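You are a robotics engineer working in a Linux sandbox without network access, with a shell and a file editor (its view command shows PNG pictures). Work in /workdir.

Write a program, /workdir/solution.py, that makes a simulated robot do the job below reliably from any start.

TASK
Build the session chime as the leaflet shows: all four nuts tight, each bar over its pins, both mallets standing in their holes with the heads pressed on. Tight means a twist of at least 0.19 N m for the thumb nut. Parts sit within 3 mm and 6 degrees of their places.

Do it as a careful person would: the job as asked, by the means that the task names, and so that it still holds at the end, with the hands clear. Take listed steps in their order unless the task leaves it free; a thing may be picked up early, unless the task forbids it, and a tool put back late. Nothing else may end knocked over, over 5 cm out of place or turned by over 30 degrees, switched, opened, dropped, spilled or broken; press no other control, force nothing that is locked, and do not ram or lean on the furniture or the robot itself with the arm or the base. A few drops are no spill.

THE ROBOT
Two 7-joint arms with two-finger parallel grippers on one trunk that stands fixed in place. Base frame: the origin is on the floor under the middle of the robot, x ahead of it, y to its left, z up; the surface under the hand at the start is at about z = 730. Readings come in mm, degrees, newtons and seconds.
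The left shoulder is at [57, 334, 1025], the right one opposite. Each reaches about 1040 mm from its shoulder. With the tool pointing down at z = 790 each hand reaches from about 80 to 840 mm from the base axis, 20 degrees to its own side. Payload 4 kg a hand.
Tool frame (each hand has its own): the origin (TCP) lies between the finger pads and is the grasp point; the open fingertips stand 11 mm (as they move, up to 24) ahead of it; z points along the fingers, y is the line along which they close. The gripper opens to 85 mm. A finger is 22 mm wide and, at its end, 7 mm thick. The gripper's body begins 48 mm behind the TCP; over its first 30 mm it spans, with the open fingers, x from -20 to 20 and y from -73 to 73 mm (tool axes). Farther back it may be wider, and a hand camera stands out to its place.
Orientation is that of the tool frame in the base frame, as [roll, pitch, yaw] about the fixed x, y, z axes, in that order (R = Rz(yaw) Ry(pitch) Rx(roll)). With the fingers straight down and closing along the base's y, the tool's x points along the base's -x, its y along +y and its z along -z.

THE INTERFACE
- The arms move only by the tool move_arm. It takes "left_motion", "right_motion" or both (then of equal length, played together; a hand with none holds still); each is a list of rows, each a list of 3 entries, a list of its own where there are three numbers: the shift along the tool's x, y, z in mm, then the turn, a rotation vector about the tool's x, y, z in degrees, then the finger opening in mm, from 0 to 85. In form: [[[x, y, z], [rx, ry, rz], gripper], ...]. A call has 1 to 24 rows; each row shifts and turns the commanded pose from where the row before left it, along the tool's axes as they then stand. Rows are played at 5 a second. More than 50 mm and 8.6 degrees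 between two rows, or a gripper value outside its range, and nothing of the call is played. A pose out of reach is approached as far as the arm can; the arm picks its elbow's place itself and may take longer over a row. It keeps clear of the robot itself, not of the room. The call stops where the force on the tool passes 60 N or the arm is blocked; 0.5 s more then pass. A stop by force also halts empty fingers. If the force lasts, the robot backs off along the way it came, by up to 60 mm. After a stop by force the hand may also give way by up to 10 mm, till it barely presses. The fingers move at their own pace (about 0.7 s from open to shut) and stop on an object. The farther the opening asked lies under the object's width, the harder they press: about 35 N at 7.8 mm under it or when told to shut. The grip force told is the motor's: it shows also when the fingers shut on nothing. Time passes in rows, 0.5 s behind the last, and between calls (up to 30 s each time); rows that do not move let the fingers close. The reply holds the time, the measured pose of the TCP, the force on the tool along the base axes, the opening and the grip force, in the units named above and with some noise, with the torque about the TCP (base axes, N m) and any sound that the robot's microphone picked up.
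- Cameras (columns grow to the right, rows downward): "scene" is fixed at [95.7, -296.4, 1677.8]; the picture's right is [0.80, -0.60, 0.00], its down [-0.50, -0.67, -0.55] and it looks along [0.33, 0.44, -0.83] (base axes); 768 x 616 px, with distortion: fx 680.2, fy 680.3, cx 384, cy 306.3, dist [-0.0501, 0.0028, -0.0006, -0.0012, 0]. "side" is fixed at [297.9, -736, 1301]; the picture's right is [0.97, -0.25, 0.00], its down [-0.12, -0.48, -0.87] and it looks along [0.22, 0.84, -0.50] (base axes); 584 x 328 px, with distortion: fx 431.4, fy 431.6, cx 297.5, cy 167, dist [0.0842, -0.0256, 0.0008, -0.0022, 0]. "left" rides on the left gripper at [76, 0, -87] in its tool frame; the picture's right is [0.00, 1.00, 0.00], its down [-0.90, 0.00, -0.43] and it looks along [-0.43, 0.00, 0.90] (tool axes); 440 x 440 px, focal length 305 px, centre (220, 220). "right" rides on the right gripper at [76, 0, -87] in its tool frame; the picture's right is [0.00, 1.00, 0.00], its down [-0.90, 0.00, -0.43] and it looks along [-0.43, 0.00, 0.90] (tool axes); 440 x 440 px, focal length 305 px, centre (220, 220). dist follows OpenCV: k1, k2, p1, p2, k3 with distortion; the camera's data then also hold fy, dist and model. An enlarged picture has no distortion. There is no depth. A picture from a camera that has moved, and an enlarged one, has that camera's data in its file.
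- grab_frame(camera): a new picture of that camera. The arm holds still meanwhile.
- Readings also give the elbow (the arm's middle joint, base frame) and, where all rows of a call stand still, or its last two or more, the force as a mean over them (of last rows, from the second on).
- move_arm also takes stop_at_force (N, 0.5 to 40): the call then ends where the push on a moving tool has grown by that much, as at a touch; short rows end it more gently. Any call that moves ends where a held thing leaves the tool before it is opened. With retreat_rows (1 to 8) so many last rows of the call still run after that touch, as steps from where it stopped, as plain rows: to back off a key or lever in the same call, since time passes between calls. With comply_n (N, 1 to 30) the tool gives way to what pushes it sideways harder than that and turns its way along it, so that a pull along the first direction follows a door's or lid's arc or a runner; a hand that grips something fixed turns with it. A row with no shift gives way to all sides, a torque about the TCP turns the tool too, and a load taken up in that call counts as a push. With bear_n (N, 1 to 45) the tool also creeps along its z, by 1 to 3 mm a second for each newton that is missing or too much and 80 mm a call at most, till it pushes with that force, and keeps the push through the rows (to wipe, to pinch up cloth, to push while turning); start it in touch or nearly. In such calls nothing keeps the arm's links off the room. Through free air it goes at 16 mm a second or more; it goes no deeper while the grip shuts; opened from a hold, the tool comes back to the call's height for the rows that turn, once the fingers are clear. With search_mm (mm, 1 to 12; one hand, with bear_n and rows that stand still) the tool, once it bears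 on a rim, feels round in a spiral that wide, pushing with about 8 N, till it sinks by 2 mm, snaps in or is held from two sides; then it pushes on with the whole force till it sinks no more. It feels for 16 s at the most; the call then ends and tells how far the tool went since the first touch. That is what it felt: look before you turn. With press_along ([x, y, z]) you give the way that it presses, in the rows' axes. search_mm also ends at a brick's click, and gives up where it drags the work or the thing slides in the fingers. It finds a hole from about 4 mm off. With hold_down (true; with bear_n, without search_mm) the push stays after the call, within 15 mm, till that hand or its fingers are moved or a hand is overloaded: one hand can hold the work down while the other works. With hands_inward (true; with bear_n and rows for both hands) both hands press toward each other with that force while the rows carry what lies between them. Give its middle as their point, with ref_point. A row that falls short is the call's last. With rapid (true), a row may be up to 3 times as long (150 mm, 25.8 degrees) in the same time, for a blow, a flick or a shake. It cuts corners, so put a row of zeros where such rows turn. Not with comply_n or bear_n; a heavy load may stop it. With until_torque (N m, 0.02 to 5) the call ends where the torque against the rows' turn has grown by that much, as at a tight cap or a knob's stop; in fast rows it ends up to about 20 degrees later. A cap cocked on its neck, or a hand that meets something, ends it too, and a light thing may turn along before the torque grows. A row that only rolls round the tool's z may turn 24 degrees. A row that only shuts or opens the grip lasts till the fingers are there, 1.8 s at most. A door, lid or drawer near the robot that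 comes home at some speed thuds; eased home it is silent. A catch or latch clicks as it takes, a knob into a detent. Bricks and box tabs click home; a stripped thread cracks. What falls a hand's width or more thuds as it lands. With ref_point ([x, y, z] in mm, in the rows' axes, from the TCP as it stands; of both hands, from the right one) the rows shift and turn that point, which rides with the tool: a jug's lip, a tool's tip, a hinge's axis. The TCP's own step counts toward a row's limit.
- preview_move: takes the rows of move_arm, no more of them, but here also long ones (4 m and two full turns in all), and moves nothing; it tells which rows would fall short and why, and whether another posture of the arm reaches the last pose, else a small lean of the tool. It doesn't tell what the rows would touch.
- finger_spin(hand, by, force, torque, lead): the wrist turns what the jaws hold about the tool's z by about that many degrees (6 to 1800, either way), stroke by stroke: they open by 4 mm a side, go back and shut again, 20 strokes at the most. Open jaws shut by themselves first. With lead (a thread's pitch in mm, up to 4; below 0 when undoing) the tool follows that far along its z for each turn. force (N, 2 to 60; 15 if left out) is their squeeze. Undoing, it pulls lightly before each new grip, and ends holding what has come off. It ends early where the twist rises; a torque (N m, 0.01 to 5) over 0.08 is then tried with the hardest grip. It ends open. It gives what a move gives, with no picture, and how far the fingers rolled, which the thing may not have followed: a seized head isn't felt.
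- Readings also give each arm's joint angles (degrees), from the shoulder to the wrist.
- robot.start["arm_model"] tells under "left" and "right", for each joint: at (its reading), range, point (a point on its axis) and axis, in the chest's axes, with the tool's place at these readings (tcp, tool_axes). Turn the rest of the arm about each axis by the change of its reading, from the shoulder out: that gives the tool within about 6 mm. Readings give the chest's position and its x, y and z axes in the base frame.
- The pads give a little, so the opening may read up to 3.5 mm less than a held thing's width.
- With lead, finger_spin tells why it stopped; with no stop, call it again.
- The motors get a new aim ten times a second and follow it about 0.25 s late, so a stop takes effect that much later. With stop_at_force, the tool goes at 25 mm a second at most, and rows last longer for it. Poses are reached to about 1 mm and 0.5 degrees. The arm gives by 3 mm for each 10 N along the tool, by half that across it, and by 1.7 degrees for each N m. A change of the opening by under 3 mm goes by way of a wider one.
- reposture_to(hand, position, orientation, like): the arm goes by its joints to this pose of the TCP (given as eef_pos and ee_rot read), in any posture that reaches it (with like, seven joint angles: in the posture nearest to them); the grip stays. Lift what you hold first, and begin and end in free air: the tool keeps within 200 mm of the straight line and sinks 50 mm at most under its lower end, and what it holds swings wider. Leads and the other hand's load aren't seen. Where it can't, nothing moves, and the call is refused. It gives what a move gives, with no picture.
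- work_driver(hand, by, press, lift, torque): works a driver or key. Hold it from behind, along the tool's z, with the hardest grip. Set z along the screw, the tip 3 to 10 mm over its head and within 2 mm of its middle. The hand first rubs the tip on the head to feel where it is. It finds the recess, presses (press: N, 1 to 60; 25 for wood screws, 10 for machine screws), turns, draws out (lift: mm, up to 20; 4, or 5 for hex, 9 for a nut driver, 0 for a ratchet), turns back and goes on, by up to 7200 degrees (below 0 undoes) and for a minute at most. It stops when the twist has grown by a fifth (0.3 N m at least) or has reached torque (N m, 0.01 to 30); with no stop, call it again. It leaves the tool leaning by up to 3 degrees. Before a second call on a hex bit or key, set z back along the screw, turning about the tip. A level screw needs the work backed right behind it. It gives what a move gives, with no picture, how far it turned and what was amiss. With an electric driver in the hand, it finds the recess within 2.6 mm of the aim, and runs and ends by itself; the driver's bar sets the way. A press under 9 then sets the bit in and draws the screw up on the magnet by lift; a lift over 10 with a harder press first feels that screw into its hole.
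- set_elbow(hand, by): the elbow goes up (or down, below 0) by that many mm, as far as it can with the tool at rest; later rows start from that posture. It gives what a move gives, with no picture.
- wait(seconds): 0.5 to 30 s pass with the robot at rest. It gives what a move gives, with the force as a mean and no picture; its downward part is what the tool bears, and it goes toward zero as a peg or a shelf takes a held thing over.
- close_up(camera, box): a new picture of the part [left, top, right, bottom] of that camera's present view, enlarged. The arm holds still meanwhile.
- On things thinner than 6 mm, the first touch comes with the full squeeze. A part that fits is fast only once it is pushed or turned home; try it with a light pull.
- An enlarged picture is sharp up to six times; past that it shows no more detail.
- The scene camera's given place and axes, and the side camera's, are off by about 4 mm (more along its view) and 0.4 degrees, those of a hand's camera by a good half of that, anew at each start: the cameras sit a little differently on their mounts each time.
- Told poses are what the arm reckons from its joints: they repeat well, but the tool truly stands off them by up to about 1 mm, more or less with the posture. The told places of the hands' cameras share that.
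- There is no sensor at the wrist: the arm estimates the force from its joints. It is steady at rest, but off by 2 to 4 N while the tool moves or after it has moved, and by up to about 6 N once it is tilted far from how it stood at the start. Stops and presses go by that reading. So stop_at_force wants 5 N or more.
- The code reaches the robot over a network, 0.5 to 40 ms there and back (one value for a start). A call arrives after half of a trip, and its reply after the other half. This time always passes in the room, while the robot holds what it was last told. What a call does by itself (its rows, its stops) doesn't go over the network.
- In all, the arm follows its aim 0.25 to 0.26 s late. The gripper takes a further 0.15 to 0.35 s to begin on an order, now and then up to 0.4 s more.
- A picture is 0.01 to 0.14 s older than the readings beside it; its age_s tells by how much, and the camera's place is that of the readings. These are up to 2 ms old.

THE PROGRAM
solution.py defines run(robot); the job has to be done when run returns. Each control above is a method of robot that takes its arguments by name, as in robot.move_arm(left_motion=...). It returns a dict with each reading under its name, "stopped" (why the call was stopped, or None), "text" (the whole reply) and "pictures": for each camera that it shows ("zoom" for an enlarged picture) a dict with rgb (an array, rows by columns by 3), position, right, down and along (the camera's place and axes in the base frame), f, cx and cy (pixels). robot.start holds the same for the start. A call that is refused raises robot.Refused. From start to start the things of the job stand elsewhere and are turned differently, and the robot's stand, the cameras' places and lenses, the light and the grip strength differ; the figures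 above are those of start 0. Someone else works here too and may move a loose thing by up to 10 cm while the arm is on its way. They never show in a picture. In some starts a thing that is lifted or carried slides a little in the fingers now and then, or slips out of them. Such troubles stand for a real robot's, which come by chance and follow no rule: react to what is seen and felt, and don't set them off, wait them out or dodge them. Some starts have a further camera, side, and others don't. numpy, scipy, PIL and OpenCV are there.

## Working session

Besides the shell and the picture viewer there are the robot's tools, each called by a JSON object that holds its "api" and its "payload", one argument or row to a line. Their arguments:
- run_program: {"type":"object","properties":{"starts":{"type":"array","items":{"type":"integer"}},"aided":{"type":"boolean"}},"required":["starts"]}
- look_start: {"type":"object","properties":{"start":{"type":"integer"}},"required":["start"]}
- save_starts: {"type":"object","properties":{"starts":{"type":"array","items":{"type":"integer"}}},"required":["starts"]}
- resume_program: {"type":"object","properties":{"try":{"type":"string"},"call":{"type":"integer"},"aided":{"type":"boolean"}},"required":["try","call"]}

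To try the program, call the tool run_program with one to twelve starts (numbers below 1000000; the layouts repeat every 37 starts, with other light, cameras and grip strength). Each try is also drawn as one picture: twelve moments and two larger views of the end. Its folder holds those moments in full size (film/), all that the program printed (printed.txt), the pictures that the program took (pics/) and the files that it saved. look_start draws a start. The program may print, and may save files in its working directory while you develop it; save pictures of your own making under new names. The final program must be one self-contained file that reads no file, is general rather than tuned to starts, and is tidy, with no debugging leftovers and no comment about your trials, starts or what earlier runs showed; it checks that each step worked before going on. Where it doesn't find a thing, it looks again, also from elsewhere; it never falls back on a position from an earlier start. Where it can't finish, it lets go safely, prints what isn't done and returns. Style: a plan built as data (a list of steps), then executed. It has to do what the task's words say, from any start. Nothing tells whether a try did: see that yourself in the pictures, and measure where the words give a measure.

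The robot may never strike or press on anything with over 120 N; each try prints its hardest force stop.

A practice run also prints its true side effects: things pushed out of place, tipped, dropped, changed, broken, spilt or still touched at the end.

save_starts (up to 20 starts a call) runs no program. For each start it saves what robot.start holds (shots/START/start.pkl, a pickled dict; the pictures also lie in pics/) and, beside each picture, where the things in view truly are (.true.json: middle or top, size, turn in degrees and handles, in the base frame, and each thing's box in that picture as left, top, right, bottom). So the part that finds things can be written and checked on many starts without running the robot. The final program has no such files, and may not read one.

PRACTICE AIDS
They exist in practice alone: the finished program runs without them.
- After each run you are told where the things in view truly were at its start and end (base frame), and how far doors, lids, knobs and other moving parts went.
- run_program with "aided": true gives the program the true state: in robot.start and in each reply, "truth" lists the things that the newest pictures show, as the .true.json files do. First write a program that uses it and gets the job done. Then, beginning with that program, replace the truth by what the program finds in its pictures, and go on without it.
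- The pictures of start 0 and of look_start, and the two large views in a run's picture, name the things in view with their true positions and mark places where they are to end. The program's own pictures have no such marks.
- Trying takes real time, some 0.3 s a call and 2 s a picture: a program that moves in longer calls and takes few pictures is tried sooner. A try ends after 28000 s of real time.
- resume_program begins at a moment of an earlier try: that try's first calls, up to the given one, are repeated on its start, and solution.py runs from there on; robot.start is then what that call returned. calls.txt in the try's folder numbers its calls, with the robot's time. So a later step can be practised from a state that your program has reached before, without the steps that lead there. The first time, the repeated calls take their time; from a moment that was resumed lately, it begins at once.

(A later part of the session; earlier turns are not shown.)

```bash
cd /workdir; ls; wc -l src/*.py; cat mk
```

```text
__pycache__
ba.py
bc.py
cal.pkl
cx.py
cy.py
dg.py
dr.py
dv.py
ed.py
exp0.py
lg
m2.py
mk
mon.txt
mont.py
pics
pk.py
runs
shots
solution.py
src
src_v1
src_v2
src_v3
src_v4
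src_v5
start0
t1.py
t10.py
t11.py
t12.py
t13.py
t14.py
t15.py
t16.py
t17.py
t18.py
t19.py
t2.py
t20.py
t21.py
t22.py
t23.py
t24.py
t25.py
t26.py
t27.py
t28.py
t29.py
t3.py
t30.py
t31.py
t32.py
t33.py
t34.py
t35.py
t36.py
t37.py
t38.py
t39.py
t4.py
t40.py
t41.py
t42.py
t43.py
t44.py
t45.py
t46.py
t47.py
t48.py
t5.py
t50.py
t51.py
t52.py
t53.py
t54.py
t55.py
t56.py
t6.py
t7.py
t8.py
t9.py
topv.py
tr.py
v
   423 src/a_core.py
   313 src/b_vision.py
   252 src/c_parts.py
   294 src/d_find.py
    34 src/dev.py
   261 src/e_plan.py
   722 src/f_job.py
    24 src/x_collect.py
    47 src/x_drop.py
    29 src/x_fast.py
    11 src/x_hand.py
     1 src/x_none.py
    14 src/x_pink.py
    63 src/x_right.py
   123 src/x_try.py
  2611 total
#!/bin/bash
cd /workdir; cat src/[a-w]_*.py src/dev.py src/$1.py > solution.py && python3 -m py_compile solution.py
```

```bash
cd /workdir; cat src/a_core.py
```

```text
"""Builds the session chime: rails, thumb nuts, bars, mallet sticks and heads.

Lengths are in mm, angles in degrees, poses are 4 x 4 matrices in the base frame.
"""
import contextlib
import functools
import itertools
import math
from collections import namedtuple

import cv2
import numpy as np
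from scipy import ndimage, optimize
from scipy.spatial.transform import Rotation


class Trouble(Exception):
    """A step did not work out; it may be tried again."""


class BoxMoved(Trouble):
    """The box is not where it was last seen."""


class NoWay(Trouble):
    """The hand cannot get to a pose from where it stands."""


def note(*words):
    print(*words)


# ---------------------------------------------------------------- geometry

def vec(*values):
    return np.array(values, float)


UP = vec(0, 0, 1)


def unit(v):
    return v / np.maximum(np.linalg.norm(v, axis=-1, keepdims=True), 1e-9)


def rot(vector):
    return cv2.Rodrigues(np.radians(np.asarray(vector, float)))[0]


def rotvec(R):
    return Rotation.from_matrix(R).as_rotvec(degrees=True)


def frame(position=(0, 0, 0), R=np.eye(3)):
    T = np.eye(4)
    T[:3, :3], T[:3, 3] = R, position
    return T


def flat(x, y, z, yaw=0.0):
    return frame((x, y, z), rot((0, 0, yaw)))


def inv(T):
    return frame(-T[:3, :3].T @ T[:3, 3], T[:3, :3].T)


def apply(T, points):
    return np.asarray(points, float) @ T[:3, :3].T + T[:3, 3]


def shifted(T, shift):
    return frame(T[:3, 3] + shift, T[:3, :3])


def backed(tool, distance):
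    return tool @ frame((0, 0, -distance))


def heading(v):
    return math.degrees(math.atan2(v[1], v[0]))


def direction(angle):
    return vec(math.cos(math.radians(angle)), math.sin(math.radians(angle)), 0)


def wrap(angle, period=360.0):
    return (angle + period / 2) % period - period / 2


def angle_between(a, b):
    return np.degrees(np.arccos(np.clip(unit(a) @ unit(b), -1, 1)))


def swing(a, b):
    """The shortest turn that takes direction a to direction b, as a rotation vector."""
    return unit(np.cross(a, b)) * angle_between(a, b)


def tool_rotation(yaw, tilt=(0, 0, 0)):
    """Fingers down with the camera toward yaw, then tilted by a level rotation vector."""
    return rot(tilt) @ rot((0, 0, yaw)) @ np.diag([1.0, -1.0, -1.0])


def yaw_and_tilt(R):
    tilt = swing(-UP, R[:, 2])
    return heading((rot(tilt).T @ R)[:, 0]), tilt


def lean(toward, angle):
    """The tilt that swings the fingers from straight down toward a heading."""
    return angle * direction(toward - 90)


# ---------------------------------------------------------------- blocks
# Solids are arrays with one row for each block: its middle, half sizes and rotation.

NOTHING = np.empty((0, 15))


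def corners(xs, ys, zs):
    return np.array(list(itertools.product(xs, ys, zs)), float)


def block(xs, ys, zs):
    ends = np.array([xs, ys, zs], float)
    return np.r_[ends.mean(1), np.abs(ends[:, 1] - ends[:, 0]) / 2, np.eye(3).ravel()][None]


def posed(pose, blocks):
    turned = pose[:3, :3] @ blocks[:, 6:].reshape(-1, 3, 3)
    return np.hstack([apply(pose, blocks[:, :3]), blocks[:, 3:6], turned.reshape(-1, 9)])


def block_corners(blocks, margin=0.0):
    signs = corners((-1, 1), (-1, 1), (-1, 1))
    return blocks[:, None, :3] + np.einsum("nij,nkj->nki", blocks[:, 6:].reshape(-1, 3, 3),
                                           signs * (blocks[:, None, 3:6] + margin))


def gap(these, those, enough=40.0):
    """A lower bound of the distance between two solids, negative where they overlap."""
    spread = lambda b: np.einsum("nij,nj->ni", np.abs(b[:, 6:].reshape(-1, 3, 3)), b[:, 3:6])
    apart = np.abs(these[:, None, :3] - those[:, :3]) - spread(these)[:, None] - spread(those)
    i, k = np.nonzero(apart.max(-1) < enough)
    if not len(i):
        return enough
    a, b = these[i], those[k]
    A, B, offset = a[:, 6:].reshape(-1, 3, 3), b[:, 6:].reshape(-1, 3, 3), b[:, :3] - a[:, :3]
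    across = np.abs(A.transpose(0, 2, 1) @ B)
    on_a = np.abs(np.einsum("nij,ni->nj", A, offset)) - a[:, 3:6] - np.einsum("nij,nj->ni", across, b[:, 3:6])
    on_b = np.abs(np.einsum("nij,ni->nj", B, offset)) - b[:, 3:6] - np.einsum("nij,ni->nj", across, a[:, 3:6])
    return min(enough, np.hstack([on_a, on_b, apart[i, k]]).max(1).min())


def shaded(points, eye, blocks):
    """Which of the points a block hides from the eye."""
    middle, size = points.mean(0), np.ptp(points, axis=0).max() + 150
    blocks = blocks[np.linalg.norm(blocks[:, :3] - middle, axis=1) - np.linalg.norm(blocks[:, 3:6], axis=1) < size]
    R, half = blocks[:, 6:].reshape(-1, 3, 3), blocks[:, 3:6] - 0.4
    start = np.einsum("nij,pni->pnj", R, points[:, None] - blocks[:, :3])
    way = np.einsum("nij,pi->pnj", R, eye - points) + 1e-9
    a, b = (-half - start) / way, (half - start) / way
    return (np.maximum(np.minimum(a, b).max(-1), 0.012) < np.maximum(a, b).min(-1)).any(1)


# ---------------------------------------------------------------- arms

ROW_SHIFT, ROW_TURN, CALL_ROWS = 40.0, 8.3, 24
UPPER_ARM, FOREARM, WRIST_TO_TCP = 421.0, 314.5, 309.5
NEAREST, ARM_SPAN, STEEPEST, STRAIGHTEST, MOST_BENT = 265.0, 728.0, 82.0, 7.0, 110.0
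# Walls may stand beside the table, so elbows and hands keep within these distances from its middle.
ELBOW_ROOM, HAND_ROOM = 485.0, 560.0


class Posture(namedtuple("Posture", "stretch rise bend twist elbow leeway")):
    """stretch: from shoulder to wrist. rise: of the upper arm. bend and twist: of the last two joints.

    leeway: how much farther the arm may come across the front of the body.
    """

    def cramped(self):
        return self.stretch < NEAREST or self.rise > STEEPEST or self.bend < STRAIGHTEST

    def passable(self):
        return (NEAREST - 30 < self.stretch < ARM_SPAN + 6 and 0 < self.bend < MOST_BENT + 3 and self.leeway > -15
                and abs(self.elbow[1]) < ELBOW_ROOM + 10)

    def near_wall(self):
        """Whether the elbow, which the arm places by itself, might swing out too far."""
        return abs(self.elbow[1]) > ELBOW_ROOM - 60 or self.stretch < NEAREST + 50


def fingertip(opening):
    """How far the fingertips stand ahead of the TCP."""
    return 24.0 - 57.0 * (0.998 - np.sqrt(1 - (opening / 114.0 - 0.087) ** 2))


class Arm:
    def __init__(self, robot, name):
        self.robot, self.name = robot, name
        start = robot.start
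        model = start["arm_model"][name]
        chest = frame(start["chest position"], np.array(start["chest axes"]).T)
        self.shoulder = apply(chest, model["point"][1])
        self.side = 1 if name == "left" else -1
        self.ready = frame((500, 334 * self.side, 1080), tool_rotation(0))
        self.rest = frame((715, 420 * self.side, 1285), tool_rotation(0, lean(0, 60)))
        self.bias, self.sounds = np.zeros(3), ""
        self.read(start)
        self.aim = self.pose.copy()
        self.opening = 85.0
        self.told_mount = inv(self.pose) @ camera_frame(start["pictures"][name])
        self.focal = start["pictures"][name]["f"]
        self.mount_error, self.table_tone = np.eye(4), None
        self.setbacks = []

    def read(self, reply):
        get = lambda key: np.array(reply[f"{self.name}_{key}"], float)
        self.pose = frame(get("eef_pos") - self.bias,
                          Rotation.from_euler("xyz", get("ee_rot"), degrees=True).as_matrix())
        self.joints, self.force, self.moment = get("joint angles"), get("ft_force"), get("moment")
        self.width, self.elbow = float(get("grip_width")), get("elbow")
        self.stopped, self.text, self.reply = reply["stopped"], reply["text"], reply
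        self.sounds += "".join(line for line in self.text.splitlines() if line.startswith("heard"))

    def send(self, control, **arguments):
        try:
            self.read(getattr(self.robot, control)(**arguments))
        except self.robot.Refused as refusal:
            raise Trouble(f"{control} was refused: {refusal}") from refusal

    @property
    def position(self):
        return self.pose[:3, 3]

    def correct(self, error):
        """Takes a measured error out of the arm's readings."""
        self.bias = self.bias + error
        self.pose, self.aim = shifted(self.pose, -error), shifted(self.aim, -error)

    def resting(self):
        return np.linalg.norm(self.position - self.rest[:3, 3]) < 15

    def posture(self, pose):
        """How the arm stands at the pose with its elbow up."""
        wrist = pose[:3, 3] - WRIST_TO_TCP * pose[:3, 2] - self.shoulder
        stretch, out = math.hypot(*wrist), direction(heading(wrist))
        spread = (UPPER_ARM ** 2 + stretch ** 2 - FOREARM ** 2) / (2 * UPPER_ARM * stretch)
        rise = math.asin(wrist[2] / stretch) + math.acos(min(spread, 1))
        elbow = UPPER_ARM * (math.cos(rise) * out + math.sin(rise) * UP)
        x, y, z = (wrist - elbow) @ pose[:3, :3]
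        inward = pose[:3, :3] @ vec(y, -x, 0) @ vec(-out[1], out[0], 0)
        hinge = vec(y, -x, 0) * np.sign(inward)
        elbow, wrist = self.shoulder + elbow, self.shoulder + wrist
        return Posture(stretch, math.degrees(rise), math.degrees(math.atan2(inward, z)),
                       math.degrees(math.atan2(hinge[0], -hinge[1])), elbow,
                       min(self.side * elbow[1] - 5, max(self.side * wrist[1] - 150, wrist[0] - 230)))

    def reaches(self, pose, margin=0.0):
        posture = self.posture(pose)
        return (posture.stretch < ARM_SPAN - margin and posture.bend < MOST_BENT and posture.leeway > 0
                and abs(posture.elbow[1]) < ELBOW_ROOM and not posture.cramped())

    def azimuth(self, point):
        return heading(point - self.shoulder)

    def twist(self, pose):
        return self.posture(pose).twist

    def present_twist(self, pose):
        """The twist at a pose on the present way, which may lie past half a turn."""
        if abs(wrap(self.twist(pose) - self.twist(self.pose))) > 20:
            return self.twist(pose)
        by_joint = -self.side * self.joints[6]
        return by_joint + wrap(self.twist(pose) - by_joint)

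    def path(self, start, goal, step=ROW_SHIFT):
        """Poses on the straight line to the goal; the wrist turns through the middle of its range."""
        (yaw0, tilt0), (yaw1, tilt1) = yaw_and_tilt(start[:3, :3]), yaw_and_tilt(goal[:3, :3])
        turn = wrap(yaw1 - yaw0)
        if abs(turn) > 20:
            turn += 360 * round((self.twist(goal) - self.present_twist(start) - turn) / 360)
        shift = goal[:3, 3] - start[:3, 3]
        count = int(np.ceil(max(1e-3, np.linalg.norm(shift) / step,
                                np.hypot(turn, np.linalg.norm(tilt1 - tilt0)) / (ROW_TURN - 0.3))))
        return [frame(start[:3, 3] + s * shift, tool_rotation(yaw0 + s * turn, tilt0 + s * (tilt1 - tilt0)))
                for s in np.arange(1, count + 1) / count]

    def rows(self, poses):
        rows, last = [], self.aim
        for pose in poses:
            step = inv(last) @ pose
            rows.append([step[:3, 3].tolist(), rotvec(step[:3, :3]).tolist(), float(self.opening)])
            last = pose
        return rows

    def play(self, poses, **options):
        """Sends the poses as rows; False if the motion was stopped on the way."""
        wary = not options and len(poses) > 7 and any(self.posture(pose).near_wall() for pose in poses)
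        size = 4 if wary else CALL_ROWS
        for first in range(0, len(poses), size):
            if wary:
                self.raise_elbow()
            part = poses[first:first + size]
            self.send("move_arm", **{f"{self.name}_motion": self.rows(part)}, **options)
            self.aim = self.pose.copy() if self.stopped or "commanded pose" in self.text else part[-1]
            trace(self, options)
            if self.stopped or "out of reach" in self.text and first + size < len(poses):
                return False
        return True

    def route(self, goals, step=ROW_SHIFT):
        poses, last = [], self.aim
        for goal in goals:
            poses += self.path(last, goal, step)[:-1] + [goal, goal]
            last = goal
        return poses

    def come_to(self, poses):
        """Plays the poses in free air and lets the hand come to rest at the last."""
        arrived = self.play(poses + [poses[-1]])
        if arrived and np.linalg.norm(self.position - poses[-1][:3, 3]) > 4:
            arrived = self.play([poses[-1]] * 6)
        off = inv(poses[-1]) @ self.pose
        distance, turn = np.linalg.norm(off[:3, 3]), rotvec(off[:3, :3])
        if not arrived or distance > 8 or np.linalg.norm(turn) > 3:
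            log("SHORT", show(off), extra(self.text))  # dev
            self.aim = self.pose.copy()
            self.setbacks.append(poses[-1])
            if self.stopped:
                raise Trouble(f"the {self.name} arm was stopped ({self.stopped})")
            raise NoWay(f"the {self.name} arm fell short")
        self.aim = self.aim @ frame((0.9 if distance > 1.2 else 0.4) * off[:3, 3], rot(0.4 * turn))

    def go(self, *goals, opening=None, step=ROW_SHIFT):
        if opening is not None:
            self.opening = opening
        self.come_to(self.route(goals, step))

    def settle(self, goal, points, tolerance=0.45):
        """Goes to the goal and corrects till the points, given in the tool's frame, stand over their places."""
        self.go(goal, step=15)
        for attempt in range(6):
            miss = (apply(goal, points) - apply(self.pose, points))
            turn = rotvec(goal[:3, :3] @ self.pose[:3, :3].T)
            askew = attempt < 3 and abs(turn[2]) > 0.3 and np.linalg.norm(miss[0, :2] - miss[-1, :2]) > 2 * tolerance
            if np.linalg.norm(miss.mean(0)[:2]) < tolerance and not askew:
                return
            aim = frame(self.aim[:3, 3] + 0.8 * miss.mean(0), rot(0.8 * turn[2] * askew * UP) @ self.aim[:3, :3])
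            self.come_to([shifted(aim, 2 * UP), aim, aim])

    def feel(self, shift, force=7.0, step=2.0):
        """Moves slowly by the shift; True if the hand touched something on the way."""
        goal = shifted(self.aim, shift)
        return not self.play(self.route([goal], step), stop_at_force=force)

    def close_in(self, goal):
        """Advances along the tool's axis to the goal's depth, or to just short of a touch near it."""
        short = lambda: (goal[:3, 3] - self.position) @ goal[:3, 2]
        for _ in range(3):
            if short() > 0.7 and self.feel(short() * goal[:3, 2], step=3):
                if short() > 2.5:
                    raise Trouble("the fingers met something on the way in")
                self.go(backed(self.aim, 1.2))
                return

    def grip(self, opening):
        self.opening = opening
        self.play([self.aim])

    def call(self, control, **arguments):
        self.send(control, hand=self.name, **arguments)
        self.aim = self.pose.copy()
        trace(self, control)

    def raise_elbow(self):
        top = self.posture(self.pose).elbow
        if np.linalg.norm(top - self.elbow) > 70 or self.side * self.elbow[1] > max(self.side * top[1] + 15, ELBOW_ROOM - 35):
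            self.call("set_elbow", by=float(top[2] - self.elbow[2] + 10))

    def reposture(self, pose):
        """Goes to the pose by the joints, into the posture with the elbow up and the wrist unwound."""
        angles = Rotation.from_matrix(pose[:3, :3]).as_euler("xyz", degrees=True)
        self.call("reposture_to", position=(pose[:3, 3] + self.bias).tolist(), orientation=angles.tolist(),
                  like=[0, 20, 0, 80, 0, 80, 0])

    def unwind(self):
        """Brings an arm that has got into an awkward posture back to the usual one."""
        _, shoulder, swivel, _, forearm, wrist, _ = self.joints
        if min(shoulder, wrist) < 0 or max(abs(swivel), abs(forearm)) > 110:
            R = self.aim[:3, :3]
            for nearer in (frame((*self.position[:2], 1080), R), frame(self.ready[:3, 3], R), self.ready):
                self.play(self.path(self.aim, nearer))
                with contextlib.suppress(Trouble):
                    self.reposture(self.ready)
                    return

    def camera(self, pose=None):
        return (self.pose if pose is None else pose) @ self.told_mount @ self.mount_error

    def look(self, points=None, margin=8.0):
        """A picture from the hand's camera, enlarged round the points if any are given."""
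        box = None
        if points is not None:
            seen = apply(inv(self.camera()), np.atleast_2d(points))
            depth = np.maximum(seen[:, 2:], 20)
            pixels = np.clip(220 + self.focal * seen[:, :2] / depth, 0, 440)
            low, high = pixels.min(0), pixels.max(0)
            half = int(np.clip((high - low).max() / 2 + self.focal * margin / depth.mean(), 37, 220))
            u, v = np.clip(np.round((low + high) / 2).astype(int), half, 440 - half).tolist()
            box = [u - half, v - half, u + half, v + half] if half < 200 else None
        if box:
            picture = self.robot.close_up(camera=self.name, box=box)["pictures"]["zoom"]
        else:
            picture = self.robot.grab_frame(camera=self.name)["pictures"][self.name]
        return View(picture, self)


def camera_frame(picture):
    R = np.column_stack([picture["right"], picture["down"], picture["along"]])
    return frame(picture["position"], Rotation.from_matrix(R).as_matrix())
```

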